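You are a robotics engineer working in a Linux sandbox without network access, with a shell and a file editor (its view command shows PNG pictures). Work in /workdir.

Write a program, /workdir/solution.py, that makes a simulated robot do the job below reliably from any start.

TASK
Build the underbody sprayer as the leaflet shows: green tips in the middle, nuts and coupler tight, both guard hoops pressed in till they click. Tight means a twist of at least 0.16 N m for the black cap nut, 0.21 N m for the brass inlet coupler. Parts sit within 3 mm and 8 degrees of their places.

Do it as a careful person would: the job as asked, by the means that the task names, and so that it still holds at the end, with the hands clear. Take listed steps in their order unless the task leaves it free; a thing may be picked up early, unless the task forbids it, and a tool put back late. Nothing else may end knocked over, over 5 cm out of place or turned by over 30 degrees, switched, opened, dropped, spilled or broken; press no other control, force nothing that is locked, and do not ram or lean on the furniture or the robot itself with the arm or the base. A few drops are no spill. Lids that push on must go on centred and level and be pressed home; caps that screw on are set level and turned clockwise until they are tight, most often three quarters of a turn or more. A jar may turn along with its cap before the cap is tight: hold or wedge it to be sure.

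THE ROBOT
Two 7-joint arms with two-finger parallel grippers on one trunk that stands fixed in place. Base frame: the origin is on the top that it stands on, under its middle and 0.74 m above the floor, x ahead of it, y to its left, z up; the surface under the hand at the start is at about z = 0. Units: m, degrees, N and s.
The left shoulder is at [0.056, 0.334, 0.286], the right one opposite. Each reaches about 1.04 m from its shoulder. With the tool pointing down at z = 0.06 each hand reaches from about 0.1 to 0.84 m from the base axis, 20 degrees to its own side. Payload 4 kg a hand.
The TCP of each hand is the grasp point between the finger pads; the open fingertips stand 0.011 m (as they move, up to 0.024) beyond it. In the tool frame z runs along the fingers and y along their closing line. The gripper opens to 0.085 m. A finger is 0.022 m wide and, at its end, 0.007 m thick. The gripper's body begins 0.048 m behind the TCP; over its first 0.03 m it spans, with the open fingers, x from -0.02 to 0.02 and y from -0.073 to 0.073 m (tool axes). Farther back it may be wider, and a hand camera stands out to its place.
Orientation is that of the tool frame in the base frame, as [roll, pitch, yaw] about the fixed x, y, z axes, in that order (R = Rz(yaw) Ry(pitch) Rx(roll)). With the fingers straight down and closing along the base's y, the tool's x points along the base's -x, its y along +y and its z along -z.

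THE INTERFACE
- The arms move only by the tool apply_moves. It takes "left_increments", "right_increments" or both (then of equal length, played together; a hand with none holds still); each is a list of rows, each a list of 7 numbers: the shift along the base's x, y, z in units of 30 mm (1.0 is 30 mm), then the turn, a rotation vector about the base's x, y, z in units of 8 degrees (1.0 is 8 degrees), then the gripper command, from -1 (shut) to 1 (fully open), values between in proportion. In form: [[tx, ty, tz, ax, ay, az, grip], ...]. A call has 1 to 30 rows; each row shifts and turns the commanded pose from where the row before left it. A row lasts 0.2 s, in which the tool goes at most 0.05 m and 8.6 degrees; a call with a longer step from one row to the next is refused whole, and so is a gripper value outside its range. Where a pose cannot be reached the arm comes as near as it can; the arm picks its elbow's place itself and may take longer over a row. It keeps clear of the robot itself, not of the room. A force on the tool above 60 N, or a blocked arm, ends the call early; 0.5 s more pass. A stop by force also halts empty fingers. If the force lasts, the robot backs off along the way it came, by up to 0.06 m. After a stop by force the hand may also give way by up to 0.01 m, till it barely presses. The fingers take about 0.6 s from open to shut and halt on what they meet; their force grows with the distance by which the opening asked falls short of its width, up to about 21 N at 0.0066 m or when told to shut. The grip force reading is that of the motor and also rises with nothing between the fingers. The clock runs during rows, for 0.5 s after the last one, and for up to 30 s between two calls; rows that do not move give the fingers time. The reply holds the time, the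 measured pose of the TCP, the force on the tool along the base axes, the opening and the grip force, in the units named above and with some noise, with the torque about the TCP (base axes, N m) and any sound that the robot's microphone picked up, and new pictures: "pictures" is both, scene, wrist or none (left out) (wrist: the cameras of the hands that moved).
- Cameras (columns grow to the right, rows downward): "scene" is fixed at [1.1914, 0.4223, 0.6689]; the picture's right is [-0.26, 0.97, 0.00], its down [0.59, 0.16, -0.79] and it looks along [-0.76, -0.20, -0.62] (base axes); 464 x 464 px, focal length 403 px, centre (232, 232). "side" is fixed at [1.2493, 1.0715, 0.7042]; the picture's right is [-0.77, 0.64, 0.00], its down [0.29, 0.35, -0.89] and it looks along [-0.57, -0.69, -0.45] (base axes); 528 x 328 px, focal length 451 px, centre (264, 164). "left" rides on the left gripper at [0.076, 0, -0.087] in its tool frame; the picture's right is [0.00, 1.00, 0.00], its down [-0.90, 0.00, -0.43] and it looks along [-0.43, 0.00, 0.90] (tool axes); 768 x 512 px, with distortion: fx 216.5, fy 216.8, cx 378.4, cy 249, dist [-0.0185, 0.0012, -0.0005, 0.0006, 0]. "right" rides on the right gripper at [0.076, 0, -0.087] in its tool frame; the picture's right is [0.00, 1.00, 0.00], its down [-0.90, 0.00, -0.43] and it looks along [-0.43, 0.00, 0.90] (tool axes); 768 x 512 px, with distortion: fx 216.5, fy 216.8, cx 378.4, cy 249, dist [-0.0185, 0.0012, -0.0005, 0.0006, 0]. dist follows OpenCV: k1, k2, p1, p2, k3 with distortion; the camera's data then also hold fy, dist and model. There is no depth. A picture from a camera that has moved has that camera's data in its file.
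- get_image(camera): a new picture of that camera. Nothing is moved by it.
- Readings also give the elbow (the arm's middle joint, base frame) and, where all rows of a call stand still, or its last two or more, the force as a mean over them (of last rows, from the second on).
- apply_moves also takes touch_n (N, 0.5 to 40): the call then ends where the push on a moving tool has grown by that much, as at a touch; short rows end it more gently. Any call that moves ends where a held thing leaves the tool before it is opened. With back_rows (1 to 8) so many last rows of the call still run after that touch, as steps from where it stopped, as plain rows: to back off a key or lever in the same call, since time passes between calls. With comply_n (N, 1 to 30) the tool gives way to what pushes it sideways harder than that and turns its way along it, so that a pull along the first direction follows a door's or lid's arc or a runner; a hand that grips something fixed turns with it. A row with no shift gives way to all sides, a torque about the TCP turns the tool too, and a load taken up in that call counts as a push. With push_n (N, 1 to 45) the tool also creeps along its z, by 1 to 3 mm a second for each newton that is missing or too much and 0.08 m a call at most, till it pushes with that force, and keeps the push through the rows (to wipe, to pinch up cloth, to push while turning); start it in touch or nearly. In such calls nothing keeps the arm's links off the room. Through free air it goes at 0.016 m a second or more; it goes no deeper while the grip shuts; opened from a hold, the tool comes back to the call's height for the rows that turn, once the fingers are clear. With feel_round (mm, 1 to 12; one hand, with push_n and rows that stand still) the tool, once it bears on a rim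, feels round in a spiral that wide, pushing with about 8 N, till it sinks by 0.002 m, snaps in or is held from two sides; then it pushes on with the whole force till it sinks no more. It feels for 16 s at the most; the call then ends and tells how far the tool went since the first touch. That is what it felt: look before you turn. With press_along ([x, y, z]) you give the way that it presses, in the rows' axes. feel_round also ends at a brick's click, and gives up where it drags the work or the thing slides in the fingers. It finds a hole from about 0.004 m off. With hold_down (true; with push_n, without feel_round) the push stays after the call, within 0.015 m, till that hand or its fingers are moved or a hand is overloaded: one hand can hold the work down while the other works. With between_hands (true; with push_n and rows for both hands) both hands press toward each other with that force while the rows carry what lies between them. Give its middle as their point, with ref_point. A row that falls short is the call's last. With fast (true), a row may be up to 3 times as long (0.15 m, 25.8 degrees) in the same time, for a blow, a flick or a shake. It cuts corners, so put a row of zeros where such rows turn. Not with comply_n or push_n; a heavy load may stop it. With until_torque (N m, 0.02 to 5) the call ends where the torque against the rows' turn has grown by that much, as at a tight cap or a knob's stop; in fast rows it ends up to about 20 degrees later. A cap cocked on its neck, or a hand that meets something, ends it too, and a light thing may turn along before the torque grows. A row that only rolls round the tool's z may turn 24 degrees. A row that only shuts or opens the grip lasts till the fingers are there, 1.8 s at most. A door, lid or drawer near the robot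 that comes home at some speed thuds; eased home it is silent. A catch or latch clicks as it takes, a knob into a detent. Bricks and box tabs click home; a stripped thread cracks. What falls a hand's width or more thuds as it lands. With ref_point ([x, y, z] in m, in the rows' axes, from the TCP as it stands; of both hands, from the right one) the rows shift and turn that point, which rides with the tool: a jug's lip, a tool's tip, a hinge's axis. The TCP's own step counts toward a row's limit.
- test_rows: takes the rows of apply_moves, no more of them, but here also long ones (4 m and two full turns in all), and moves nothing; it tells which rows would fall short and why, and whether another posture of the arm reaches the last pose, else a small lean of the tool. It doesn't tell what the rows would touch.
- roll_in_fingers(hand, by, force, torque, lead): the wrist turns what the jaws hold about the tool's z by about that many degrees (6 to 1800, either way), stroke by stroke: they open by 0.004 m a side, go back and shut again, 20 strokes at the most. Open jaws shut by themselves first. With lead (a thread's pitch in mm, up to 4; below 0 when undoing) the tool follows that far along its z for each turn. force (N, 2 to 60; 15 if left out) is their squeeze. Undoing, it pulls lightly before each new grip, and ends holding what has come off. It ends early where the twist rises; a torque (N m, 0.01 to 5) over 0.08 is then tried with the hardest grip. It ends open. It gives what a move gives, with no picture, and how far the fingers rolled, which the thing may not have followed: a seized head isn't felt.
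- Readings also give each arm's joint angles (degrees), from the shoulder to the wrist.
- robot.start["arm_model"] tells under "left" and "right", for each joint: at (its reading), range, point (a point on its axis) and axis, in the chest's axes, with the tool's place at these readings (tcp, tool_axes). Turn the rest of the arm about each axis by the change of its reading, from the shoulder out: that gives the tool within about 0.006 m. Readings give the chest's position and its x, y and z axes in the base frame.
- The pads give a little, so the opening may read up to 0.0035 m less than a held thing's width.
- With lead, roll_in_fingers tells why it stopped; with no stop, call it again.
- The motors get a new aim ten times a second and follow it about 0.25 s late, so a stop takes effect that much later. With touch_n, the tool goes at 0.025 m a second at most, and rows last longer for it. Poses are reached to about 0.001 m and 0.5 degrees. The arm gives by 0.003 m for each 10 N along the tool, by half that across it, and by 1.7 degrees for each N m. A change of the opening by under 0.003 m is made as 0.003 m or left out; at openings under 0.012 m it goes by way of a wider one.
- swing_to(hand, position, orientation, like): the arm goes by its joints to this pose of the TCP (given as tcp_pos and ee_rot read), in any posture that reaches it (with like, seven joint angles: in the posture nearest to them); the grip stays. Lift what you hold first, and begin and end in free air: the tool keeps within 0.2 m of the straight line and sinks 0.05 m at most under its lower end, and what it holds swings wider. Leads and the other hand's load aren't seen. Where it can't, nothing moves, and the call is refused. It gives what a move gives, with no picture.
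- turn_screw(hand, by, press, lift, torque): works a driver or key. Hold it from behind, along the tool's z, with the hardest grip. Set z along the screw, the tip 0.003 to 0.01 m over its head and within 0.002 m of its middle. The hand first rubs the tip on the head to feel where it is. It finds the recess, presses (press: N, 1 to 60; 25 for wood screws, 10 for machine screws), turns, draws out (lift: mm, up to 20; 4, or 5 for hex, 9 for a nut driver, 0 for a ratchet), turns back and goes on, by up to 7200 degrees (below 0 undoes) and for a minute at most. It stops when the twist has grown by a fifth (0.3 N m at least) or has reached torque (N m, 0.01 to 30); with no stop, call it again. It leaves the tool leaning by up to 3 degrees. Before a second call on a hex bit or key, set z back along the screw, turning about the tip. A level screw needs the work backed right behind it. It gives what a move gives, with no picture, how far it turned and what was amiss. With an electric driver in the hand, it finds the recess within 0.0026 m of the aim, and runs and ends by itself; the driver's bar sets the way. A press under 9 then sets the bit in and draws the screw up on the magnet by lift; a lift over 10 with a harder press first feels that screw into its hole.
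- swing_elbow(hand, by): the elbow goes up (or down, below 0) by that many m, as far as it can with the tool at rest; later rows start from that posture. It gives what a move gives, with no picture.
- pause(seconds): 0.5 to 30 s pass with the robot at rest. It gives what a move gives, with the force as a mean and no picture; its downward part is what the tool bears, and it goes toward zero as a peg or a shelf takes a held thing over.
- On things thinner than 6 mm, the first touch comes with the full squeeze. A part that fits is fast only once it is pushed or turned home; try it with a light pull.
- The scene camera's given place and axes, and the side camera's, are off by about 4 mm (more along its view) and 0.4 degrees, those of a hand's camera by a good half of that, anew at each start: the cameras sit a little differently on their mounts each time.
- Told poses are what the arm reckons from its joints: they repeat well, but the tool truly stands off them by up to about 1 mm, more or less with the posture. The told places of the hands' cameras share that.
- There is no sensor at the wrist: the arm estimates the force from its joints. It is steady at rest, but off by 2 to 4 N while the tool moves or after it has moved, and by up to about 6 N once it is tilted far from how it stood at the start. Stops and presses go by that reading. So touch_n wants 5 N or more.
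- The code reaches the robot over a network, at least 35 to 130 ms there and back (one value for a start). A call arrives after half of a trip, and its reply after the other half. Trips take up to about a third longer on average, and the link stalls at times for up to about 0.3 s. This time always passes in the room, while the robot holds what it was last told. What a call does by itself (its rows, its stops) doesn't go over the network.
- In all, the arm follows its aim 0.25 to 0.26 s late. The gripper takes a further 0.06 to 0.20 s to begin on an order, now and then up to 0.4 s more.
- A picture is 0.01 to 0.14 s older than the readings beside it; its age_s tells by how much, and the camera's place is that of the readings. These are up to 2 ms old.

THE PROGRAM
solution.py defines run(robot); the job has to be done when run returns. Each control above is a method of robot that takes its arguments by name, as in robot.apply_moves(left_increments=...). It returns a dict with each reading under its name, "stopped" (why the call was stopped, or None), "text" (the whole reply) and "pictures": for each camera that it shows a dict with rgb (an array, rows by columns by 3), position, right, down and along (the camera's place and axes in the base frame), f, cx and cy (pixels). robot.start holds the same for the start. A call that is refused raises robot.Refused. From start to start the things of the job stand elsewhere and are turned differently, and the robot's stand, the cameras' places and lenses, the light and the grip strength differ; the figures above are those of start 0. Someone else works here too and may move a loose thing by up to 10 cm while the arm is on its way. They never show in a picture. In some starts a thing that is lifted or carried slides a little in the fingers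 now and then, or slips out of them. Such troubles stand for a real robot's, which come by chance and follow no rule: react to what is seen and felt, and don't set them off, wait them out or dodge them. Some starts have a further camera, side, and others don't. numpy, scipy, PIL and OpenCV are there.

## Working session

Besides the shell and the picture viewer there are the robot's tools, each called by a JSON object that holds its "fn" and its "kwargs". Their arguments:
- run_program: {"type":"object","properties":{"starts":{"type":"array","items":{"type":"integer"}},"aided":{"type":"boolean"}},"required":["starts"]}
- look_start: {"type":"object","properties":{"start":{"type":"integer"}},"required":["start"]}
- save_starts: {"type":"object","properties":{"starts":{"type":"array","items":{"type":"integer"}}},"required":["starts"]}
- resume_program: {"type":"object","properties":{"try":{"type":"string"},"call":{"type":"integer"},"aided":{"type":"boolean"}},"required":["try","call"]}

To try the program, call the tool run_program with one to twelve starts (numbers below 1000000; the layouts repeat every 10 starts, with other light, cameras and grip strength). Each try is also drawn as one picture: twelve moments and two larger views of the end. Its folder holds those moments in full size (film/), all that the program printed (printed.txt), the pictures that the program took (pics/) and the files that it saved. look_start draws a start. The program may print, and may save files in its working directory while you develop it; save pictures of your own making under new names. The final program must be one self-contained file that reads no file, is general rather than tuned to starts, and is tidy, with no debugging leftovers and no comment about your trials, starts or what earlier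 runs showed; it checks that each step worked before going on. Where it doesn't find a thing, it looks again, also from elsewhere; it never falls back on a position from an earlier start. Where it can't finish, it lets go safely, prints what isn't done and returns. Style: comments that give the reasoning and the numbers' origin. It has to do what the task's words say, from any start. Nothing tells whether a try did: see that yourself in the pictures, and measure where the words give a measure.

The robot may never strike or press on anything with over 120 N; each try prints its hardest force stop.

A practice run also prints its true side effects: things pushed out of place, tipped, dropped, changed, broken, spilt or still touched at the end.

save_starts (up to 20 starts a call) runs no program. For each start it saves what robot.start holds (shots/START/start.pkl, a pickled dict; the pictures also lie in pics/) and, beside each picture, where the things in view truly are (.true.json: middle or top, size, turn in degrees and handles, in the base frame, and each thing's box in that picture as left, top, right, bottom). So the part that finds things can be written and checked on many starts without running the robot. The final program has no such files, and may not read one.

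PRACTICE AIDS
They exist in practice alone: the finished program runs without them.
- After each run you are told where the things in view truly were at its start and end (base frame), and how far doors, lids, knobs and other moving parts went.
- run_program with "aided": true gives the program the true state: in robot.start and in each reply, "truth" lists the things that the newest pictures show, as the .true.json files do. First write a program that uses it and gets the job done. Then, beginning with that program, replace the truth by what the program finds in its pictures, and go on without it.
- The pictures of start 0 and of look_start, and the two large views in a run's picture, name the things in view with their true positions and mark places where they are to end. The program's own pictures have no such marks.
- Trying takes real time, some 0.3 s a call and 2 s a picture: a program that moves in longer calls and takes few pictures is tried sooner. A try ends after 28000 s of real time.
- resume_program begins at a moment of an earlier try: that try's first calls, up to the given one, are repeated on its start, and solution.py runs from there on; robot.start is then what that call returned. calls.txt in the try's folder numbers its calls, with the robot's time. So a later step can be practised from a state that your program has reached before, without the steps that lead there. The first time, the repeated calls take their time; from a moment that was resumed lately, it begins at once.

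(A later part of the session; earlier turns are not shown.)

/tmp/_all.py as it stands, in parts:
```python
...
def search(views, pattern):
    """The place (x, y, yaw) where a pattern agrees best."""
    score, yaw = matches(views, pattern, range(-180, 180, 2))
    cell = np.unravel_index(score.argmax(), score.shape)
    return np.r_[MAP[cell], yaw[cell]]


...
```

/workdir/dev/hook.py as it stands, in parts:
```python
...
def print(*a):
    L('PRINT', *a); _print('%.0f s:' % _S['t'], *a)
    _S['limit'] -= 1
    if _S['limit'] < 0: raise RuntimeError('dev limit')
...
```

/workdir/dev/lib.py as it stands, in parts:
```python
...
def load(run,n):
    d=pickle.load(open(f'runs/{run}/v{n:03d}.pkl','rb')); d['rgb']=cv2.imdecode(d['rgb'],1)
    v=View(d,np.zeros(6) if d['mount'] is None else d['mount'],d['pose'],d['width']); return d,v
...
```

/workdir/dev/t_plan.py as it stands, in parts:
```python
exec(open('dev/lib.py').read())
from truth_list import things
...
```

```bash
cd /workdir; f(){ awk -v a=$2 -v b=$3 '$1+0>=a && $1+0<=b' runs/$1/log.txt | sed -e 's/ apply//' -e "s/'//g" -e 's/ F \[[^]]*\] Mz [-0-9.]*//' -e 's/  */ /g' | grep -vE "VIEW|edges" | cut -c1-230; }; f 013_start31 273 326; echo; f 013_start33 275 325
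```

```text
 273.4 #163 8 p [729.8 235.2 79.6 -60.1 -29.3 17.5] w 18.2 J [22, 74, -1, 28, 33, 91, 40] ez 0.40 
 273.4 SETDOWN green tip [496.0 320.0 10.1] yaw 88 tilt 45 score 0.00
 279.6 #164 28 p [494.5 303.6 69.5 88.2 33.2 0.0] w 18.2 J [45, 48, 33, 102, 11, 46, -116] ez 0.57 
 281.8 #165 8 {touch_n: 8} p [494.9 303.9 32.6 88.2 33.2 0.0] w 18.2 J [45, 52, 32, 102, 10, 42, -117] ez 0.54 
 284.6 #166 11 {touch_n: 5} p [494.9 303.5 26.2 88.1 33.1 0.0] w 18.2 J [44, 53, 31, 102, 10, 42, -118] ez 0.54 STOP stopped in row 11 (left hand): the force on the tool changed by as much as was asked; the commanded pose now l 
 286.0 #167 1 p [494.6 303.4 26.2 87.6 33.4 0.1] w 25.9 J [45, 53, 31, 103, 10, 42, -118] ez 0.54 
 287.6 #168 5 p [494.7 303.2 71.6 87.6 33.4 0.0] w 25.9 J [46, 48, 33, 102, 11, 47, -116] ez 0.57 
 287.6 TAKE green tip [496.0 320.0 10.1] yaw 88 tilt 45 score 0.00 pose [496.5 335.9 27.4 -92.0 42.0 -0.0] open 22.5 cost 2.1 -> green tip [520.0 320.0 11.0] yaw 178 tilt 0 score 0.00 tool [-2. -3. 0.] for (46, -12)
 294.0 #169 26 p [497.0 361.1 61.1 -92.1 21.3 0.1] w 40.0 J [8, 47, 41, 104, 125, -65, -26] ez 0.57 
 294.0 REPLAN green tip [496.0 320.0 10.1] yaw 88 tilt 45 score 0.00 pose [496.5 335.9 27.4 -92.0 42.0 -0.0] open 22.5 cost 2.1 -> green tip [520.0 320.0 11.0] yaw 178 tilt 0 score 0.00 tool [-2. -3. 0.]
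 296.1 #171 4 p [496.8 336.7 71.8 -92.4 42.2 0.3] w 40.0 J [-6, 52, 32, 98, 121, -80, -19] ez 0.54 
 296.1 identify green tip [494.5 321.5 10.3] yaw 94 tilt 135 score 0.84
 296.1 TAKE green tip [494.5 321.5 10.3] yaw 94 tilt 135 score 0.00 pose [493.5 336.9 23.3 -86.3 60.0 0.0] open 28.6 cost 4.7 -> green tip [520.0 320.0 10.1] yaw -152 tilt 45 score 0.00 tool [ 28. -30. 0.] for (46, -12)
 298.7 #173 4 p [491.5 362.4 61.1 -86.4 21.1 -0.3] w 40.0 J [9, 46, 43, 106, 123, -63, -28] ez 0.57 
 298.7 REPLAN green tip [494.5 321.5 10.3] yaw 94 tilt 135 score 0.00 pose [493.5 336.9 23.3 -86.3 60.0 0.0] open 28.6 cost 4.7 -> green tip [520.0 320.0 10.1] yaw -152 tilt 45 score 0.00 tool [ 28. -30. 0.]
 301.2 #175 7 p [493.1 337.9 68.3 -86.2 59.9 0.0] w 40.0 J [-18, 61, 26, 96, 116, -91, -14] ez 0.49 
 301.2 identify green tip [494.5 321.6 9.2] yaw 96 tilt 42 score 0.90
 301.2 TAKE green tip [494.5 321.6 9.2] yaw 96 tilt 42 score 0.00 pose [492.9 337.2 26.7 -84.1 42.0 0.0] open 22.5 cost 2.0 -> green tip [520.0 320.0 11.0] yaw 178 tilt 0 score 0.00 tool [-2. 0. 0.] for (46, -12)
 304.1 #177 7 p [490.8 361.5 60.2 -84.1 20.9 0.1] w 40.0 J [9, 45, 42, 108, 122, -62, -29] ez 0.58 
 304.1 REPLAN green tip [494.5 321.6 9.2] yaw 96 tilt 42 score 0.00 pose [492.9 337.2 26.7 -84.1 42.0 0.0] open 22.5 cost 2.0 -> green tip [520.0 320.0 11.0] yaw 178 tilt 0 score 0.00 tool [-2. 0. 0.]
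 306.1 #179 4 p [492.8 337.3 71.2 -83.7 41.9 -0.2] w 40.0 J [-6, 51, 34, 104, 116, -77, -20] ez 0.55 
 306.1 identify green tip [494.2 321.5 9.4] yaw 96 tilt 43 score 0.91
 306.1 REPLAN green tip [494.2 321.5 9.4] yaw 96 tilt 43 score 0.00 pose [492.6 337.2 26.8 -84.1 42.0 0.0] open 22.5 cost 2.0 -> green tip [520.0 320.0 11.0] yaw 178 tilt 0 score 0.00 tool [-2. -1. 0.]
 308.2 #181 1 p [492.8 337.3 71.0 -83.7 41.9 -0.2] w 22.1 J [-6, 51, 34, 104, 116, -77, -20] ez 0.55 
 311.0 #182 11 {touch_n: 8} p [492.6 337.9 27.4 -84.3 41.9 0.2] w 22.1 J [-7, 56, 31, 104, 113, -74, -15] ez 0.52 
 312.0 #183 1 p [492.7 337.9 27.2 -84.3 41.9 0.2] w 12.8 J [-7, 56, 31, 104, 113, -74, -15] ez 0.52 
 314.1 #184 8 p [492.0 337.7 72.1 -84.4 41.9 0.2] w 12.8 J [-6, 51, 34, 104, 116, -77, -19] ez 0.55 
 314.1 SETDOWN green tip [520.0 320.0 11.0] yaw 178 tilt 0 score 0.00
 318.1 #185 13 p [519.9 319.4 79.7 -2.1 -1.0 0.2] w 12.8 J [42, 58, 73, 102, 121, -70, -129] ez 0.51 
 321.0 #186 8 {touch_n: 8} p [520.0 320.6 43.0 -2.1 -1.0 0.2] w 12.8 J [40, 61, 69, 104, 118, -66, -126] ez 0.49 
 324.1 #187 11 {touch_n: 5} p [520.0 320.4 35.0 -2.1 -1.0 0.2] w 12.8 J [40, 61, 69, 104, 117, -65, -126] ez 0.48 STOP stopped in row 11 (left hand): the force on the tool changed by as much as was asked; the commanded pose now l 
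 325.5 #188 1 p [520.0 320.4 35.0 -2.1 -1.0 0.2] w 20.5 J [40, 61, 69, 104, 117, -65, -126] ez 0.48 

 275.9 #168 5 p [507.1 272.9 79.4 -7.6 30.3 -0.2] w 20.7 J [0, 31, -8, 134, -13, -15, 14] ez 0.65 
 275.9 TAKE yellow tip [520.0 272.0 11.0] yaw -8 tilt 0 score 0.00 pose [520.0 272.0 34.8 -10.0 0.0 0.0] open 22.5 cost 0.0 for (132, -12)
 277.9 #169 6 p [445.3 284.9 84.9 -10.4 0.1 0.1] w 39.6 J [14, 30, 10, 116, -8, 35, 12] ez 0.65 
 277.9 REPLAN yellow tip [506.5 276.5 11.0] yaw -8 tilt 0 score 0.00 pose [506.5 276.5 34.8 -10.0 0.0 0.0] open 22.5 cost 0.0
 279.3 #171 3 p [506.6 276.2 79.4 -10.4 -0.0 0.1] w 39.6 J [13, 36, 10, 104, -9, 41, 12] ez 0.63 
 279.3 identify yellow tip [506.0 276.7 10.8] yaw 159 tilt 114 score 0.84
 279.3 TAKE yellow tip [506.0 276.7 10.8] yaw 159 tilt 114 score 0.00 pose [495.5 280.8 27.4 -21.2 36.0 0.0] open 28.6 cost 3.5 -> yellow tip [520.0 272.0 10.1] yaw -158 tilt 45 score 0.00 tool [ 22. -33. 0.] for (132, -12)
 281.8 #173 5 p [469.6 291.4 62.5 -21.3 21.0 0.2] w 39.6 J [-12, 31, -15, 132, -12, -2, 33] ez 0.65 
 281.8 REPLAN yellow tip [506.0 276.7 10.8] yaw 159 tilt 114 score 0.00 pose [495.5 280.8 27.4 -21.2 36.0 0.0] open 28.6 cost 3.5 -> yellow tip [520.0 272.0 10.1] yaw -158 tilt 45 score 0.00 tool [ 22. -33. 0.]
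 283.8 #175 4 p [494.8 281.2 72.4 -21.3 36.0 -0.2] w 39.6 J [-27, 39, -31, 139, -5, -26, 34] ez 0.62 
 283.8 identify yellow tip [505.3 276.6 11.7] yaw 158 tilt 118 score 0.85
 283.8 REPLAN yellow tip [505.3 276.6 11.7] yaw 158 tilt 118 score 0.00 pose [494.7 280.8 28.6 -21.7 36.0 0.0] open 28.6 cost 3.7 -> yellow tip [520.0 272.0 10.1] yaw -158 tilt 45 score 0.00 tool [ 22. -37. 0.]
 285.9 #177 1 p [495.4 281.0 73.4 -21.3 36.0 -0.2] w 28.7 J [-27, 38, -31, 139, -5, -26, 34] ez 0.62 
 288.6 #178 11 {touch_n: 8} p [495.0 280.3 28.5 -21.8 36.0 -0.2] w 28.7 J [-25, 48, -28, 140, -2, -36, 35] ez 0.57 
 289.8 #179 1 p [495.1 280.7 29.0 -21.8 36.0 -0.2] w 17.7 J [-25, 48, -28, 140, -2, -36, 35] ez 0.57 
 291.9 #180 8 p [494.6 280.9 74.4 -21.8 36.0 -0.1] w 17.7 J [-27, 38, -31, 139, -3, -26, 33] ez 0.62 
 291.9 SETDOWN yellow tip [520.0 272.0 10.1] yaw -158 tilt 45 score 0.00
 295.1 #181 12 p [532.2 277.2 70.4 22.0 -36.6 -0.2] w 17.7 J [6, 63, 17, 59, -24, 96, -9] ez 0.48 
 297.3 #182 8 {touch_n: 8} p [532.8 277.0 33.4 22.2 -36.9 0.0] w 17.7 J [5, 66, 17, 58, -24, 94, -9] ez 0.45 
 299.8 #183 11 {touch_n: 5} p [532.7 276.8 29.1 22.2 -36.9 0.0] w 17.7 J [5, 67, 17, 58, -24, 93, -9] ez 0.45 STOP stopped in row 10 (left hand): the force on the tool changed by as much as was asked; the commanded pose now l 
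 300.7 #184 1 p [532.7 276.8 29.0 22.2 -36.9 0.1] w 26.4 J [5, 67, 17, 58, -24, 93, -9] ez 0.45 
 302.2 #185 5 p [532.2 277.1 73.9 22.2 -36.8 0.0] w 26.4 J [5, 63, 17, 58, -24, 97, -10] ez 0.48 
 302.2 TAKE yellow tip [520.0 272.0 10.1] yaw -158 tilt 45 score 0.00 pose [505.3 266.0 27.4 22.2 42.0 0.0] open 22.5 cost 1.8 -> yellow tip [520.0 272.0 11.0] yaw 172 tilt 0 score 0.00 tool [-8. -3. 0.] for (132, -12)
 305.1 #186 9 p [482.9 256.8 61.4 22.2 21.0 0.2] w 40.5 J [42, 34, 30, 127, -24, 7, -17] ez 0.63 
 305.1 PRINT Trying again: the yellow tip is not where it was.
 307.2 #188 7 p [481.8 257.6 131.6 22.2 20.9 0.2] w 40.5 J [53, 26, 45, 124, -17, 21, -21] ez 0.66 
 310.8 #189 15 p [385.5 145.2 202.9 -75.1 -0.0 0.0] w 40.5 J [39, 16, 12, 109, -4, 56, 50] ez 0.69 
 315.4 #191 20 p [386.2 133.8 202.6 64.8 0.1 -0.3] w 40.5 J [61, 19, 40, 109, -14, 57, -80] ez 0.68 
 318.0 #193 10 p [389.9 139.2 196.5 0.0 4.9 -0.1] w 40.5 J [54, 15, 27, 113, -6, 49, -24] ez 0.69 
 320.4 #195 7 p [617.3 40.0 142.8 -13.2 7.9 0.0] w 40.5 J [38, 46, 18, 69, -13, 59, -6] ez 0.58 
 322.1 #197 5 p [616.4 192.5 143.1 -6.9 8.1 0.0] w 40.5 J [26, 39, 20, 84, -15, 52, 4] ez 0.61 
 323.7 #199 5 p [616.2 335.4 143.3 0.1 8.1 0.1] w 40.5 J [11, 37, 20, 88, -16, 50, 13] ez 0.62 
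 323.7 SURVEY bar [ 0.4091 0.1187 -176.8647] tray [0.7182 0.1636 2.6913] leaflet [ 0.319 -0.061 174. ] mount [ 1.849 -0.1316 -2.611 1.5308 2.1338 -1.4312]
 323.7 black nut [666.7 109.8 16.5] yaw 0 tilt 0 score 0.93
 323.7 black nut [659.3 264.9 16.5] yaw 0 tilt 0 score 0.91
 323.7 black nut [664.1 161.4 16.5] yaw 0 tilt 0 score 0.90
 323.7 black nut [661.6 213.2 16.5] yaw 0 tilt 0 score 0.90
 323.7 brass coupler [679.8 -7.7 16.6] yaw 73 tilt 89 score 0.88
 323.7 yellow tip [501.6 266.6 10.2] yaw -157 tilt 91 score 0.77
 323.7 TAKE yellow tip [501.6 266.6 10.2] yaw -157 tilt 91 score 0.77 pose [497.3 264.7 26.1 23.2 48.0 0.0] open 28.6 cost 2.1 -> yellow tip [544.0 320.0 10.1] yaw -152 tilt 45 score 0.00 tool [28. 2. 0.] for (132, -12)
```

```bash
cd /workdir; cat > /tmp/tips.py <<'E'
exec(open('dev/lib.py').read())
import re
run,fam,a,b=sys.argv[1],sys.argv[2],float(sys.argv[3]),float(sys.argv[4]); n=None
for l in open(f'runs/{run}/log.txt'):
    m=re.match(r' *([\d.]+) VIEW (\d+)',l)
    if m: n=int(m[2])
    m=re.match(r' *([\d.]+) (identify|SETDOWN|PUT|PRINT|TAKE|   ) ?(.*)',l)
    if m and a<=float(m[1])<=b and fam in m[3]:
        t=''
        k=re.search(r'\[([^]]*)\] yaw (\S+) tilt (\S+)',m[3])
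        if m[2]=='TAKE' and '->' not in l: continue
        if m[2]=='   ' and k[3]=='0': continue
        if m[2] in('identify','   '):
            d=pickle.load(open(f'runs/{run}/v{n:03d}.pkl','rb')); p=np.array(k[1].split(),float)/1000
            c=min([t for t in d['truth'] if fam in t['name']],key=lambda t:np.linalg.norm(t['centre']-p)); t='v%d TRUE %s %s %s'%(n,c['centre'],c['yaw'],c['tilt'])
            if k[3]=='0' and c['tilt']==0: continue
        print(m[1],m[2],re.sub(r' open.*->',' ->',m[3]).replace(' score 0.00','')[:150],t)
E
python3 /tmp/tips.py 013_start31 tip 0 340; echo; python3 /tmp/tips.py 013_start33 tip 0 420
```

```text
32.0     green tip [733.1 242.9 13.4] yaw -63 tilt 108 score 0.88 v7 TRUE [0.734, 0.243, 0.012] -154.0 105
192.3 PUT yellow tip (-132, -12) 
217.1 PUT yellow tip (132, -12) 
245.2 PUT green tip (-46, -12) 
258.2 TAKE green tip [733.1 242.9 13.4] yaw -63 tilt 108 score 0.88 pose [729.7 235.8 34.6 -59.6 -29.5 17.5] -> green tip [496.0 320.0 10.1] yaw 88 tilt 45 tool  
264.6 identify green tip [733.3 242.6 13.4] yaw -64 tilt 108 score 0.91 v41 TRUE [0.734, 0.243, 0.013] -154.0 105
273.4 SETDOWN green tip [496.0 320.0 10.1] yaw 88 tilt 45 
287.6 TAKE green tip [496.0 320.0 10.1] yaw 88 tilt 45 pose [496.5 335.9 27.4 -92.0 42.0 -0.0] -> green tip [520.0 320.0 11.0] yaw 178 tilt 0 tool [-2. -3.  0.]  
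296.1 identify green tip [494.5 321.5 10.3] yaw 94 tilt 135 score 0.84 v43 TRUE [0.495, 0.321, 0.01] -14.0 42
296.1 TAKE green tip [494.5 321.5 10.3] yaw 94 tilt 135 pose [493.5 336.9 23.3 -86.3 60.0 0.0] -> green tip [520.0 320.0 10.1] yaw -152 tilt 45 tool [ 28. -30.   
301.2 identify green tip [494.5 321.6 9.2] yaw 96 tilt 42 score 0.90 v45 TRUE [0.495, 0.321, 0.01] -14.0 42
301.2 TAKE green tip [494.5 321.6 9.2] yaw 96 tilt 42 pose [492.9 337.2 26.7 -84.1 42.0 0.0] -> green tip [520.0 320.0 11.0] yaw 178 tilt 0 tool [-2.  0.  0.] fo 
306.1 identify green tip [494.2 321.5 9.4] yaw 96 tilt 43 score 0.91 v47 TRUE [0.495, 0.321, 0.01] -14.0 42
314.1 SETDOWN green tip [520.0 320.0 11.0] yaw 178 tilt 0 
337.1 PUT green tip (46, -12) 

30.1     yellow tip [713.1 280.8 15.4] yaw -87 tilt 76 score 0.84 v7 TRUE [0.714, 0.279, 0.015] -168.0 66
190.3 PUT green tip (-46, -12) 
214.2 PUT yellow tip (-132, -12) 
237.8 PUT green tip (46, -12) 
250.9 TAKE yellow tip [713.1 280.8 15.4] yaw -87 tilt 76 score 0.84 pose [713.8 268.9 32.0 -86.7 -36.0 0.0] -> yellow tip [544.0 320.0 11.0] yaw -2 tilt 0 tool [ 
256.6 identify yellow tip [713.4 280.9 15.8] yaw -89 tilt 66 score 0.90 v41 TRUE [0.714, 0.279, 0.015] -168.0 66
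264.8 SETDOWN yellow tip [520.0 272.0 11.0] yaw -8 tilt 0 
279.3 identify yellow tip [506.0 276.7 10.8] yaw 159 tilt 114 score 0.84 v43 TRUE [0.507, 0.276, 0.008] -129.0 105
279.3 TAKE yellow tip [506.0 276.7 10.8] yaw 159 tilt 114 pose [495.5 280.8 27.4 -21.2 36.0 0.0] -> yellow tip [520.0 272.0 10.1] yaw -158 tilt 45 tool [ 22. -33 
283.8 identify yellow tip [505.3 276.6 11.7] yaw 158 tilt 118 score 0.85 v45 TRUE [0.507, 0.276, 0.008] -129.0 105
291.9 SETDOWN yellow tip [520.0 272.0 10.1] yaw -158 tilt 45 
302.2 TAKE yellow tip [520.0 272.0 10.1] yaw -158 tilt 45 pose [505.3 266.0 27.4 22.2 42.0 0.0] -> yellow tip [520.0 272.0 11.0] yaw 172 tilt 0 tool [-8. -3.  0. 
305.1 PRINT Trying again: the yellow tip is not where it was. 
323.7     yellow tip [501.6 266.6 10.2] yaw -157 tilt 91 score 0.77 v52 TRUE [0.503, 0.265, 0.009] -89.0 105
323.7 TAKE yellow tip [501.6 266.6 10.2] yaw -157 tilt 91 score 0.77 pose [497.3 264.7 26.1 23.2 48.0 0.0] -> yellow tip [544.0 320.0 10.1] yaw -152 tilt 45 tool 
332.0 identify yellow tip [500.6 265.5 11.0] yaw -161 tilt 117 score 0.85 v54 TRUE [0.503, 0.265, 0.009] -89.0 105
332.0 TAKE yellow tip [500.6 265.5 11.0] yaw -161 tilt 117 score 0.77 pose [489.1 261.6 26.6 18.9 48.0 0.0] -> yellow tip [544.0 320.0 10.1] yaw -152 tilt 45 too 
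336.6 identify yellow tip [500.3 265.7 10.3] yaw -162 tilt 118 score 0.84 v56 TRUE [0.503, 0.265, 0.009] -89.0 105
344.7 SETDOWN yellow tip [544.0 320.0 10.1] yaw -152 tilt 45 
355.4 TAKE yellow tip [544.0 320.0 10.1] yaw -152 tilt 45 pose [530.0 312.5 27.4 28.2 42.0 0.0] -> yellow tip [544.0 320.0 11.0] yaw 178 tilt 0 tool [-2. -3.  0. 
360.3 identify yellow tip [541.4 323.8 12.3] yaw 170 tilt 128 score 0.80 v58 TRUE [0.543, 0.323, 0.01] -15.0 42
360.3 TAKE yellow tip [541.4 323.8 12.3] yaw 170 tilt 128 pose [528.4 326.2 28.1 -10.5 42.0 0.0] -> yellow tip [544.0 320.0 10.1] yaw -152 tilt 45 tool [ 28. -41 
365.7 identify yellow tip [541.7 324.3 11.9] yaw -180 tilt 45 score 0.79 v60 TRUE [0.543, 0.323, 0.01] -15.0 42
365.7 TAKE yellow tip [541.7 324.3 11.9] yaw -180 tilt 45 pose [527.4 324.3 30.5 0.0 36.0 0.0] -> yellow tip [544.0 320.0 11.0] yaw 178 tilt 0 tool [-2. -9.  0.] 
370.2 identify yellow tip [541.8 324.5 11.9] yaw -177 tilt 48 score 0.79 v62 TRUE [0.543, 0.323, 0.01] -15.0 42
378.4 SETDOWN yellow tip [544.0 320.0 11.0] yaw 178 tilt 0 
398.5 PUT yellow tip (132, -12) 
```

```bash
cd /workdir && ls && wc -l src/* && cat src/0_head.py src/1_arm.py
```

```text
__pycache__
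dev
mk.sh
pics
runs
shots
solution.py
src
start0
truth_list.py
v
   66 src/0_head.py
  155 src/1_arm.py
  124 src/2_view.py
  154 src/3_fixtures.py
  230 src/4_parts.py
  177 src/5_bench.py
  201 src/6_plan.py
   66 src/7_caps.py
  346 src/8_job.py
 1519 total
"""Builds the underbody sprayer: strainers, tips, nuts and coupler, guard hoops.

The left arm does all of it and sees through its hand camera. Every part is looked at from
straight above just before it is taken, every seat just before and after it is filled.
Lengths are in metres and angles in degrees; tables of sizes are in millimetres.
"""
from dataclasses import dataclass, replace
from functools import lru_cache
from itertools import product

import cv2
import numpy as np
from scipy.ndimage import map_coordinates
from scipy.optimize import least_squares
from scipy.spatial.transform import Rotation

MM = 0.001
UP = np.array([0.0, 0.0, 1.0])


class Trouble(Exception):
    """A step did not work; the message says how."""


def wrap(angle):
    return (angle + 180) % 360 - 180


def heading(yaw):
    return np.array([np.cos(np.radians(yaw)), np.sin(np.radians(yaw)), 0.0])


def azimuth(vector):
    return np.degrees(np.arctan2(vector[1], vector[0]))


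def unit(vector):
    return vector / np.linalg.norm(vector)


def apart(a, b):
    """Distance as seen from above."""
    return np.hypot(a[0] - b[0], a[1] - b[1])


def ramp(value, zero, one):
    return np.clip((value - zero) / (one - zero), 0, 1)


def placed(points, place):
    """Points of a thing that stands on the table at place = (x, y, yaw)."""
    ahead, left = heading(place[2]), heading(place[2] + 90)
    return np.asarray(points, float) @ np.array([ahead, left, UP]) + [place[0], place[1], 0]


def circle(axis=UP, count=24):
    """Unit vectors all round an axis."""
    a = unit(np.cross(axis, [0.6, 0.8, 0] if abs(axis[2]) > 0.7 else UP))
    turn = np.linspace(0, 2 * np.pi, count, endpoint=False)[:, None]
    return np.cos(turn) * a + np.sin(turn) * np.cross(axis, a)


def rot(yaw, tilt=0.0, roll=0.0):
    """Tool axes. Yaw points to the camera's side; with tilt > 0 the fingers lean that way."""
    return Rotation.from_euler('xyz', [180 + roll, -tilt, yaw], degrees=True).as_matrix()



# ---------------------------------------------------------------- the arm
# A pose is (x, y, z, yaw, tilt, roll) of the TCP; see rot().

SHOULDER = np.array([0.062, 0.335, 0.286])     # this and the links' lengths: from the arm's model
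UPPER_ARM, FOREARM, HAND = 0.421, 0.314, 0.3095
NEAREST, FARTHEST = 0.26, 0.715                # shoulder to wrist, short of the elbow's stops
CAMERA = np.array([0.076, 0.0, -0.087])
OPEN = 0.085


def make_pose(position, axes):
    roll, pitch, yaw = Rotation.from_matrix(axes).as_euler('xyz', degrees=True)
    return np.r_[position, yaw, -pitch, wrap(roll - 180)]


def raised(pose, by):
    return pose + np.r_[by * UP, 0, 0, 0]


def bearing(point):
    return azimuth(point[:3] - SHOULDER)


def wrist_and_elbow(pose):
    """The two joints' places, with the elbow as high as it goes."""
    wrist = pose[:3] - HAND * rot(*pose[3:])[:, 2]
    span, way = np.linalg.norm(wrist - SHOULDER), unit(wrist - SHOULDER)
    along = (UPPER_ARM ** 2 - FOREARM ** 2 + span ** 2) / (2 * span)
    out = np.sqrt(max(UPPER_ARM ** 2 - along ** 2, 0))
    return wrist, SHOULDER + along * way + out * unit(UP - way * way[2])


def reachable(pose):
    """Keeps some 10 degrees from the stops of the wrist's bend, and 50 from those of its roll."""
    wrist, elbow = wrist_and_elbow(pose)
    bend = np.degrees(np.arccos(np.clip(unit(wrist - elbow) @ rot(*pose[3:])[:, 2], -1, 1)))
    return (NEAREST <= np.linalg.norm(wrist - SHOULDER) <= FARTHEST and 12 < bend < 108
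            and apart(wrist, SHOULDER) > 0.11
            and abs(pose[3] - bearing(wrist)) <= 122 and abs(pose[3]) < 172)


def within_reach(pose):
    """The pose, drawn in if it is too far and raised if it is too near the shoulder."""
    pose = pose.copy()
    span = wrist_and_elbow(pose)[0] - SHOULDER
    level = np.hypot(span[0], span[1])
    if np.linalg.norm(span) > FARTHEST + 0.01:
        pose[:2] -= span[:2] * (1 - np.sqrt((FARTHEST + 0.01) ** 2 - span[2] ** 2) / level)
    elif np.linalg.norm(span) < NEAREST:
        pose[2] += np.sqrt(NEAREST ** 2 - level ** 2) - span[2]
    return pose


def finger_reach(opening):
    """How far the fingertips stand beyond the TCP; they swing on links of 57 mm."""
    return 0.024 - 0.057 * (1 - np.sqrt(1 - ((opening / 2 - 0.005) / 0.057) ** 2))


@lru_cache
def hand_balls(opening, width):
    """The hand as balls (x, y, z, radius) in the tool's frame, while it shuts down to `width`."""
    half, tip = opening / 2 / MM, finger_reach(width) / MM
    balls = [(x, side * y, tip - back, 0) for side in (-1, 1) for back in (0, 6, 14, 24)
             for y in np.linspace(width / 2 / MM, half + 7 + back / 6, 4)
             for x in (-11, -5.5, 0, 5.5, 11)]
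    balls += [(0, side * (half + y), z, radius) for side in (-1, 1)
              for y, z, radius in ((6, -10, 12), (12, -26, 15), (14, -44, 17), (10, -66, 22))]
    balls += [(0, y, -72, 26) for y in (-20, 0, 20)]
    balls += [(0, 0, z, 46) for z in range(-110, -320, -40)]
    balls += [(76, y, -97, 27) for y in (-8, 8)] + [(62, y, -165, 30) for y in (-25, 25)]
    return np.array(balls) * MM


class Arm:
    """The left arm."""

    def __init__(self, robot):
        self.robot, self.reply, self.opening = robot, robot.start, OPEN
        self.aim = self.pose   # rows add to the commanded pose, so that is kept track of
        self.clicked = False

    @property
    def pose(self):
        roll, pitch, yaw = self.reply['left_ee_rot']
        return np.r_[self.reply['left_tcp_pos'], yaw, -pitch, wrap(roll - 180)]

    @property
    def width(self):
        return self.reply['left_grip_width']

    @property
    def twist(self):
        return self.reply['left_moment'][2]

    def get_ready(self):
        """Lifts both hands over the leaflet, parks the right one and takes a roomy posture."""
        rows = {f'{hand}_increments': [[0, 0, (0.4 - self.reply[f'{hand}_tcp_pos'][2]) / 0.18,
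                                        0, 0, 0, 1]] * 6 for hand in ('left', 'right')}
        self.robot.apply_moves(**rows)
        self.robot.swing_to(hand='right', position=[0.32, -0.234, 0.396],
                            orientation=[180, 0, 155], like=[20, -5, 0, 95, 0, 90, 135])
        self.unwind()

    def unwind(self):
        """Elbow up, camera outward, and every joint far from its stops."""
        self.reply = self.robot.swing_to(hand='left', position=[0.35, 0.22, 0.33],
                                         orientation=[180, 0, 0], like=[20, 2, 0, 102, 0, 76, -20])
        self.aim = self.pose

    def follow(self, poses, **options):
        """Goes through the poses, one to a row; returns why that was stopped, or None."""
        rows = []
        for a, b in zip([self.aim, *poses], poses):
            turn = Rotation.from_matrix(rot(*b[3:]) @ rot(*a[3:]).T).as_rotvec(degrees=True)
            rows.append(np.r_[(b - a)[:3] / 0.03, turn / 8, 2 * self.opening / OPEN - 1].tolist())
        for first in range(0, len(rows), 30):
            self.reply = self.robot.apply_moves(left_increments=rows[first:first + 30], **options)
            self.clicked |= any(line.startswith('heard') and ('snap' in line or 'click' in line)
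                                for line in self.reply['text'].splitlines())
            if self.reply['stopped']:
                break
        self.aim = self.pose if self.reply['stopped'] or 'push_n' in options else poses[-1]
        return self.reply['stopped']

    def move(self, *goals, step=0.045, rest=0, **options):
        """Goes straight from pose to pose, with a still row at each corner."""
        poses = []
        for start, goal in zip((self.aim, *goals), goals):
            count = max(np.linalg.norm((goal - start)[:3]) / step,
                        np.linalg.norm((goal - start)[3:]) / 7.5)
            poses += [*np.linspace(start, goal, int(count) + 2)[1:], goal]
        return self.follow(poses[:-1] + [goals[-1]] * rest, **options)

    def go(self, *goals, **options):
        """A move through free air, which has to arrive."""
        stopped = self.move(*goals, **options)
        error = self.pose - goals[-1]
        if stopped or np.linalg.norm(error[:3]) > 0.008 or np.linalg.norm(error[3:]) > 4:
            self.aim = self.pose
            raise Trouble(f'the arm did not arrive ({stopped or "out of reach"})')
        self.aim = self.aim + error / 3   # evens out what a stop left unknown, but not the scatter

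    def grip(self, opening):
        self.opening = opening
        return self.follow([self.aim])

    def take_hold(self, kind, width):
        self.grip(0)
        if not -0.0035 < self.width - width < 0.003:   # the pads give a little
            raise Trouble(f'the fingers missed the {kind.name}')

    def picture(self):
        return self.robot.get_image(camera='left')['pictures']['left']
```

```bash
cd /workdir && cat src/2_view.py src/3_fixtures.py
```

```text
# ---------------------------------------------------------------- pictures

WOOD = np.array([0.16, -0.28])   # log(red/green), log(blue/green) of the top under neutral light


class View:
    """One picture of the hand camera, with its geometry and its colour masks."""

    def __init__(self, picture, mount, pose, opening):
        self.picture, self.masks = picture, {}
        axes = np.array([picture['right'], picture['down'], picture['along']]).T
        self.told_axes = Rotation.from_matrix(axes).as_matrix()
        self.aim(mount)

        # The gripper hides the foot of the picture, all but the gap between its fingers.
        self.free = np.pad(np.ones(np.subtract(picture['rgb'].shape[:2], 6), np.uint8), 3)
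        self.free[352:, 150:610] = 0
        half, tip = opening / 2, finger_reach(opening) + MM
        for side in -1, 1:
            finger = [(x, side * (half + y), tip - back) for x, y, back
                      in product((-0.0115, 0.0115), (-0.0005, 0.009), (0, 0.04))]
            pixels = self.project(pose[:3] + np.array(finger) @ rot(*pose[3:]).T)
            links = [(380 + side * x, row) for x, row in ((215, 335), (390, 440), (390, 512), (90, 512))]
            self.hide(np.vstack([pixels, links]))

        # The wooden top fills much of every picture, so it sets white balance and exposure.
        rgb = cv2.GaussianBlur(picture['rgb'].astype(np.float32), (0, 0), 0.6)
        red, green, blue = cv2.split(rgb + 8)
        u, v = np.log(red / green), np.log(blue / green)
        wood = (abs(u - 0.25) < 0.19) & (abs(v + 0.45) < 0.27) & (green > 80) & (red < 255)
        if wood.sum() < 3000:
            wood = np.ones_like(wood)
        self.u = u - np.median(u[wood]) + WOOD[0]
        self.v = v - np.median(v[wood]) + WOOD[1]
        self.light = (red + green + blue) / (3 * np.median(green[wood]))
        self.glare = picture['rgb'][..., 0] > 236

    def hide(self, pixels):
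        corners = np.clip(pixels, -1e4, 1e4).round().astype(np.int32)
        cv2.fillConvexPoly(self.free, cv2.convexHull(corners), 0)

    def aim(self, mount, shift=np.zeros(3)):
        """Corrects the told place by the mount's error (mm and mrad, in the camera's axes)."""
        self.axes = self.told_axes @ Rotation.from_rotvec(mount[3:] / 1000).as_matrix()
        self.eye = self.picture['position'] + self.told_axes @ mount[:3] * MM + shift

    def project(self, points):
        lens = self.picture
        k1, k2, p1, p2, k3 = lens['dist']
        local = (points - self.eye) @ self.axes
        depth = np.maximum(local[..., 2], 0.001)
        x, y = local[..., 0] / depth, local[..., 1] / depth
        r2 = np.minimum(x * x + y * y, 6)
        bend = 1 + r2 * (k1 + r2 * (k2 + r2 * k3))
        column = x * bend + 2 * p1 * x * y + p2 * (r2 + 2 * x * x)
        row = y * bend + 2 * p2 * x * y + p1 * (r2 + 2 * y * y)
        return np.stack([lens['f'] * column + lens['cx'], lens['fy'] * row + lens['cy']], -1)

    def sample(self, image, pixels):
        return map_coordinates(image, [pixels[..., 1], pixels[..., 0]], order=1, output=float)

    def sees(self, points):
        return self.sample(self.free, self.project(points)) > 0.99

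    def mask(self, colour):
        """How far each pixel has the colour, 0 to 1; each ramp lies between it and the wood."""
        if colour not in self.masks:
            u, v, light = self.u, self.v, self.light
            grey = lambda: ramp(np.hypot(u, v), 0.24, 0.12)
            golden = lambda: ramp(-v - 1.2 * u, 0.16, 0.42) * ramp(u, -0.25, -0.1)
            rules = {
                'blue': lambda: ramp(v, 0.08, 0.36),
                'red': lambda: ramp(u + 0.8 * v, 0.15, 0.55),
                'green': lambda: ramp(np.minimum(-u, -2 * v), 0.08, 0.45),
                'yellow': golden,
                'brass': lambda: ramp(-v - 1.2 * u, 0.14, 0.3) * ramp(u, -0.25, -0.1),
                'orange': self.orangeness,
                'black': self.blackness,
                'grey': lambda: grey() * ramp(light, 0.4, 0.6),
                'wood': lambda: (ramp(np.hypot(u - WOOD[0], (v - WOOD[1]) * 0.7), 0.13, 0.09)
                                 * ramp(light, 0.4, 0.55)),
                'light': lambda: light,
            }
            self.masks[colour] = rules[colour]().astype(np.float32)
        return self.masks[colour]

    def orangeness(self):
        """In bright light a hoop's top washes out, so warm glare beside orange counts too."""
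        orange = ramp(self.u, 0.22, 0.42) * ramp(-self.v, 0.2, 0.35) * ramp(self.light, 0.35, 0.5)
        beside = cv2.dilate(orange, np.ones((17, 17))) > 0.25
        return np.maximum(orange, self.glare * beside * ramp(self.u, 0.08, 0.16))

    def blackness(self):
        """A nut's top shines half as bright as the tray round it, but unlike wood has no hue."""
        around = cv2.morphologyEx(self.light, cv2.MORPH_CLOSE, np.ones((101, 101), np.uint8))
        light = self.light / np.clip(around, 0.75, 1.3)
        return np.maximum(ramp(light, 0.75, 0.6) * ramp(np.hypot(self.u, self.v), 0.24, 0.14),
                          ramp(light, 0.45, 0.3))


# Maps of the table have square cells and cover what the arm can reach.
CELL = 0.003
MAP_X, MAP_Y = np.arange(-0.2, 1.0, CELL), np.arange(-0.4, 0.6, CELL)
MAP = np.stack(np.meshgrid(MAP_X, MAP_Y, indexing='ij'), -1)


def read_map(level, points):
    cells = [(points[..., 0] - MAP_X[0]) / CELL, (points[..., 1] - MAP_Y[0]) / CELL]
    return map_coordinates(level, np.reshape(cells, (2, -1)), order=1,
                           output=float).reshape(points.shape[:-1])


def level_map(views, colour, height):
    """The views' masks laid on one level: only things at that height coincide in all of them."""
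    points = np.dstack([MAP, np.full(MAP.shape[:2], height)])
    total, weights = 0, 1e-6
    for view in views:
        pixels = view.project(points).astype(np.float32)
        weight = (cv2.remap(view.free, pixels, None, cv2.INTER_NEAREST)
                  / ((points - view.eye) ** 2).sum(-1) ** 2)   # near views count more
        total = total + weight * cv2.remap(view.mask(colour), pixels, None, cv2.INTER_LINEAR)
        weights = weights + weight
    return (total / weights).astype(np.float32)


# ---------------------------------------------------------------- bar, tray, leaflet and table

# Each has its own frame on the table; the sizes are measured in the hand camera's pictures.
PORTS = [(-132, -12), (-46, -12), (46, -12), (132, -12), (0, 46)]   # the last is the inlet
PORT_TOP, SOCKET_TOP, FOOT_X, SOCKET_Y = 78, 44, 178, 45
BORE, BORE_FROM_ABOVE = 7.95, 8.45   # where a port's rim turns bright; its chamfer is dark from above
SOCKETS = [(x, y) for x in (-FOOT_X, FOOT_X) for y in (-SOCKET_Y, SOCKET_Y)]
TRAY_HALF, TRAY_FLOOR, RIM_TOP = (90, 135), 4, 12   # inside the rim
STRAINER_RINGS = [(58, y) for y in (-104, -52, 0, 52, 104)]
TIP_RINGS = [(2, y) for y in (-52, 0, 52, 104)]


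def ring_edge(x, y, z, radius):
    """An edge is a list of rows: point, normal toward its bright side, 1 if a wall is below."""
    normals = circle(count=20)
    return np.c_[(radius * normals + [x, y, z]) * MM, normals, np.zeros(20)]


def box_edge(half, z, wall):
    rows = []
    for axis, sign in (0, 1), (0, -1), (1, 1), (1, -1):
        normal, side = sign * np.eye(3)[axis], np.eye(3)[1 - axis]
        for along in np.linspace(-0.85, 0.85, int(half[1 - axis] / 6) + 4) * half[1 - axis]:
            rows.append([*(normal * half[axis] + side * along + z * UP) * MM, *normal, wall])
    return np.array(rows)


def round_box(half, count=5):
    steps = np.linspace(-0.8, 0.8, count)
    return ([(sign * half[0], t * half[1]) for sign in (-1, 1) for t in steps]
            + [(t * half[0], sign * half[1]) for sign in (-1, 1) for t in steps])


# Patterns list colour, height, weight and points; edges serve for the fine fit.
BAR_PATTERN = [
    ('black', 30, 1, [(x, y) for x in (-FOOT_X, FOOT_X) for y in (-58, -40, 12, 35, 58)]),
    ('grey', 50, 1, [(x, -12) for x in (-105, -75, -15, 15, 75, 105)] + [(0, 10), (0, 22)] * 2),
    ('brass', 70, 0.3, PORTS),
    ('wood', 0, 1, [(x, y) for x in (-120, -70, 70, 120) for y in (-55, 35)] + [(0, -55)] * 3),
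]
FOOT_EDGES = np.vstack([ring_edge(0, y, SOCKET_TOP - 0.7, 5.85) for y in (-SOCKET_Y, SOCKET_Y)]
                       + [box_edge((12.8, 65.7), 30, 1)])
BAR_EDGES = np.vstack([ring_edge(x, y, PORT_TOP, BORE) for x, y in PORTS]
                      + [FOOT_EDGES + x * MM * np.eye(7)[0] for x in (-FOOT_X, FOOT_X)])
TRAY_PATTERN = [('wood', 0, 1, round_box((100, 145))), ('wood', 0, -1, round_box((88, 133))),
                ('grey', 4, 0.5, round_box((30, 110)))]
TRAY_EDGES = np.vstack([box_edge(TRAY_HALF, RIM_TOP, 0)]
                       + [ring_edge(x, y, 15.6, 7.75) for x, y in STRAINER_RINGS]
                       + [ring_edge(x, y, 11.3, 4.3) for x, y in TIP_RINGS])
# The leaflet's frame is at the middle of its front edge; it leans back by half of its height.
LEAFLET_HALF, LEAFLET_TOP = 213, 270
LEAFLET_PATTERN = [
    ('grey', 0, 1, [(x, 9) for x in range(-200, 201, 50)]),
    ('grey', 100, 0.5, [(x, 50) for x in range(-200, 201, 50)]),
    ('wood', 0, 1, [(x, -9) for x in range(-200, 201, 50)] + [(-224, 6), (224, 6)] * 2),
]


def matches(views, pattern, yaws):
    """Maps of how well a pattern agrees with the pictures at each cell, and at which yaw."""
    border = 80
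    maps = [np.pad(weight * level_map(views, colour, height * MM), border)
            for colour, height, weight, _ in pattern]
    maps = [cv2.GaussianBlur(level, (0, 0), 1) for level in maps]
    best, best_yaw = np.full(MAP.shape[:2], -np.inf), np.zeros(MAP.shape[:2])
    for yaw in yaws:
        total = np.zeros(MAP.shape[:2], np.float32)
        for level, (*_, points) in zip(maps, pattern):
            shifts = placed(np.pad(points, ((0, 0), (0, 1))) * MM, (0, 0, yaw))[:, :2]
            for i, j in np.round(shifts / CELL).astype(int) + border:
                total += level[i:i + len(MAP_X), j:j + len(MAP_Y)]
        best_yaw[total > best] = yaw
        best = np.maximum(best, total)
    return best / sum(max(weight, 0) * len(points) for _, _, weight, points in pattern), best_yaw


def search(views, pattern):
    """The place (x, y, yaw) where a pattern agrees best."""
    score, yaw = matches(views, pattern, range(-180, 180, 2))
    cell = np.unravel_index(score.argmax(), score.shape)
    return np.r_[MAP[cell], yaw[cell]]


def trace(view, edges, place, reach):
    """Looks for the steepest rise in brightness within `reach` pixels across each edge point."""
    points, normals = placed(edges[:, :3], place), placed(edges[:, 3:6], (0, 0, place[2]))
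    pixels = view.project(points)
    across = (view.project(points + np.cross(UP, normals) * 1e-4) - pixels)[:, ::-1] * [1, -1]
    across *= np.sign(((view.project(points + normals * 1e-4) - pixels) * across).sum(1))[:, None]
    across /= np.linalg.norm(across, axis=1)[:, None] + 1e-12
    rays = points - view.eye
    distance = np.linalg.norm(rays, axis=1)
    usable = (view.sees(points) & (distance < 0.42) & (rays[:, 2] < -0.55 * distance)
              & ((edges[:, 6] == 0) | ((rays * normals).sum(1) > 0.03 * distance)))
    steps = np.arange(-reach - 1, reach + 1.1, 0.25)
    line = view.sample(view.light, pixels[:, None] + steps[:, None] * across[:, None])
    rise = line[:, 4:] - line[:, :-4]
    near_peak = np.clip(rise.argmax(1), 2, rise.shape[1] - 3)[:, None] + np.arange(-2, 3)
    weight = np.maximum(np.take_along_axis(rise, near_peak, 1), 0) ** 2 + 1e-12
    offset = (weight * steps[2:-2][near_peak]).sum(1) / weight.sum(1)
    found = usable & (rise.max(1) > 0.045)
    return edges[found, :3], (pixels + offset[:, None] * across)[found], across[found], usable.sum()


def fit_edges(views, edges, place, calibrate=False, reaches=(6, 4, 2.5, 1.5)):
    """Refines a place, and with `calibrate` the camera's mount as well.

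    Returns the place, the mount and the share of the edges that lie where they should.
    """
    def misfit(values):
        errors = []
        for index, (view, (points, pixels, across, _)) in enumerate(zip(views, traces)):
            if calibrate:
                view.aim(values[3:9], values[9 + 3 * index:12 + 3 * index] * MM)
            seen = view.project(placed(points, values[:3] * scale))
            errors.append(((seen - pixels) * across).sum(1) / 0.5)
        # What is known beforehand holds the rest: the mount is off by about 2.5 mm and 4 mrad,
        # each told pose by 0.4 mm.
        return np.concatenate(errors + [(values - first) / spread])

    scale = np.array([MM, MM, 1])
    spread = np.array([30, 30, 10] + ([2.5] * 3 + [4] * 3 + [0.4] * 3 * len(views)) * calibrate)
    values = first = np.r_[place / scale, np.zeros(len(spread) - 3)]
    for reach in reaches:
        traces = [trace(view, edges, values[:3] * scale, reach) for view in views]
        values = least_squares(misfit, values, loss='soft_l1', max_nfev=12, x_scale='jac').x
    close = (abs(misfit(values)[:-len(values)]) < 1.2).sum()
    return values[:3] * scale, values[3:9], close / max(sum(t[3] for t in traces), 1)


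def find_tray(views):
    """Only the rings tell the tray's two long sides apart, so both ways round are fitted."""
    place = search(views, TRAY_PATTERN)
    fits = [fit_edges(views, TRAY_EDGES, place + [0, 0, turn]) for turn in (0, 180)]
    place, _, share = max(fits, key=lambda fit: fit[2])
    return place, share


def find_top(views):
    """A map of the table's top, and one of how far the bare wood reaches round each cell."""
    wood = (level_map(views, 'wood', 0) > 0.4).astype(np.uint8)
    wood = cv2.morphologyEx(wood, cv2.MORPH_OPEN, np.ones((3, 3), np.uint8))
    _, labels, stats, _ = cv2.connectedComponentsWithStats(wood)
    wood &= stats[labels, cv2.CC_STAT_AREA] > 500
    top = np.zeros_like(wood)
    cv2.fillConvexPoly(top, cv2.convexHull(cv2.findNonZero(wood)), 1)
    return top, cv2.distanceTransform(wood, cv2.DIST_L2, 5) * CELL


def in_tray(points, tray, margin=0.0):
    local = (points[..., :2] - tray[:2]) @ np.array([heading(tray[2]), heading(tray[2] + 90)]).T[:2]
    return (abs(local) < np.array(TRAY_HALF) * MM + margin).all(-1)
```

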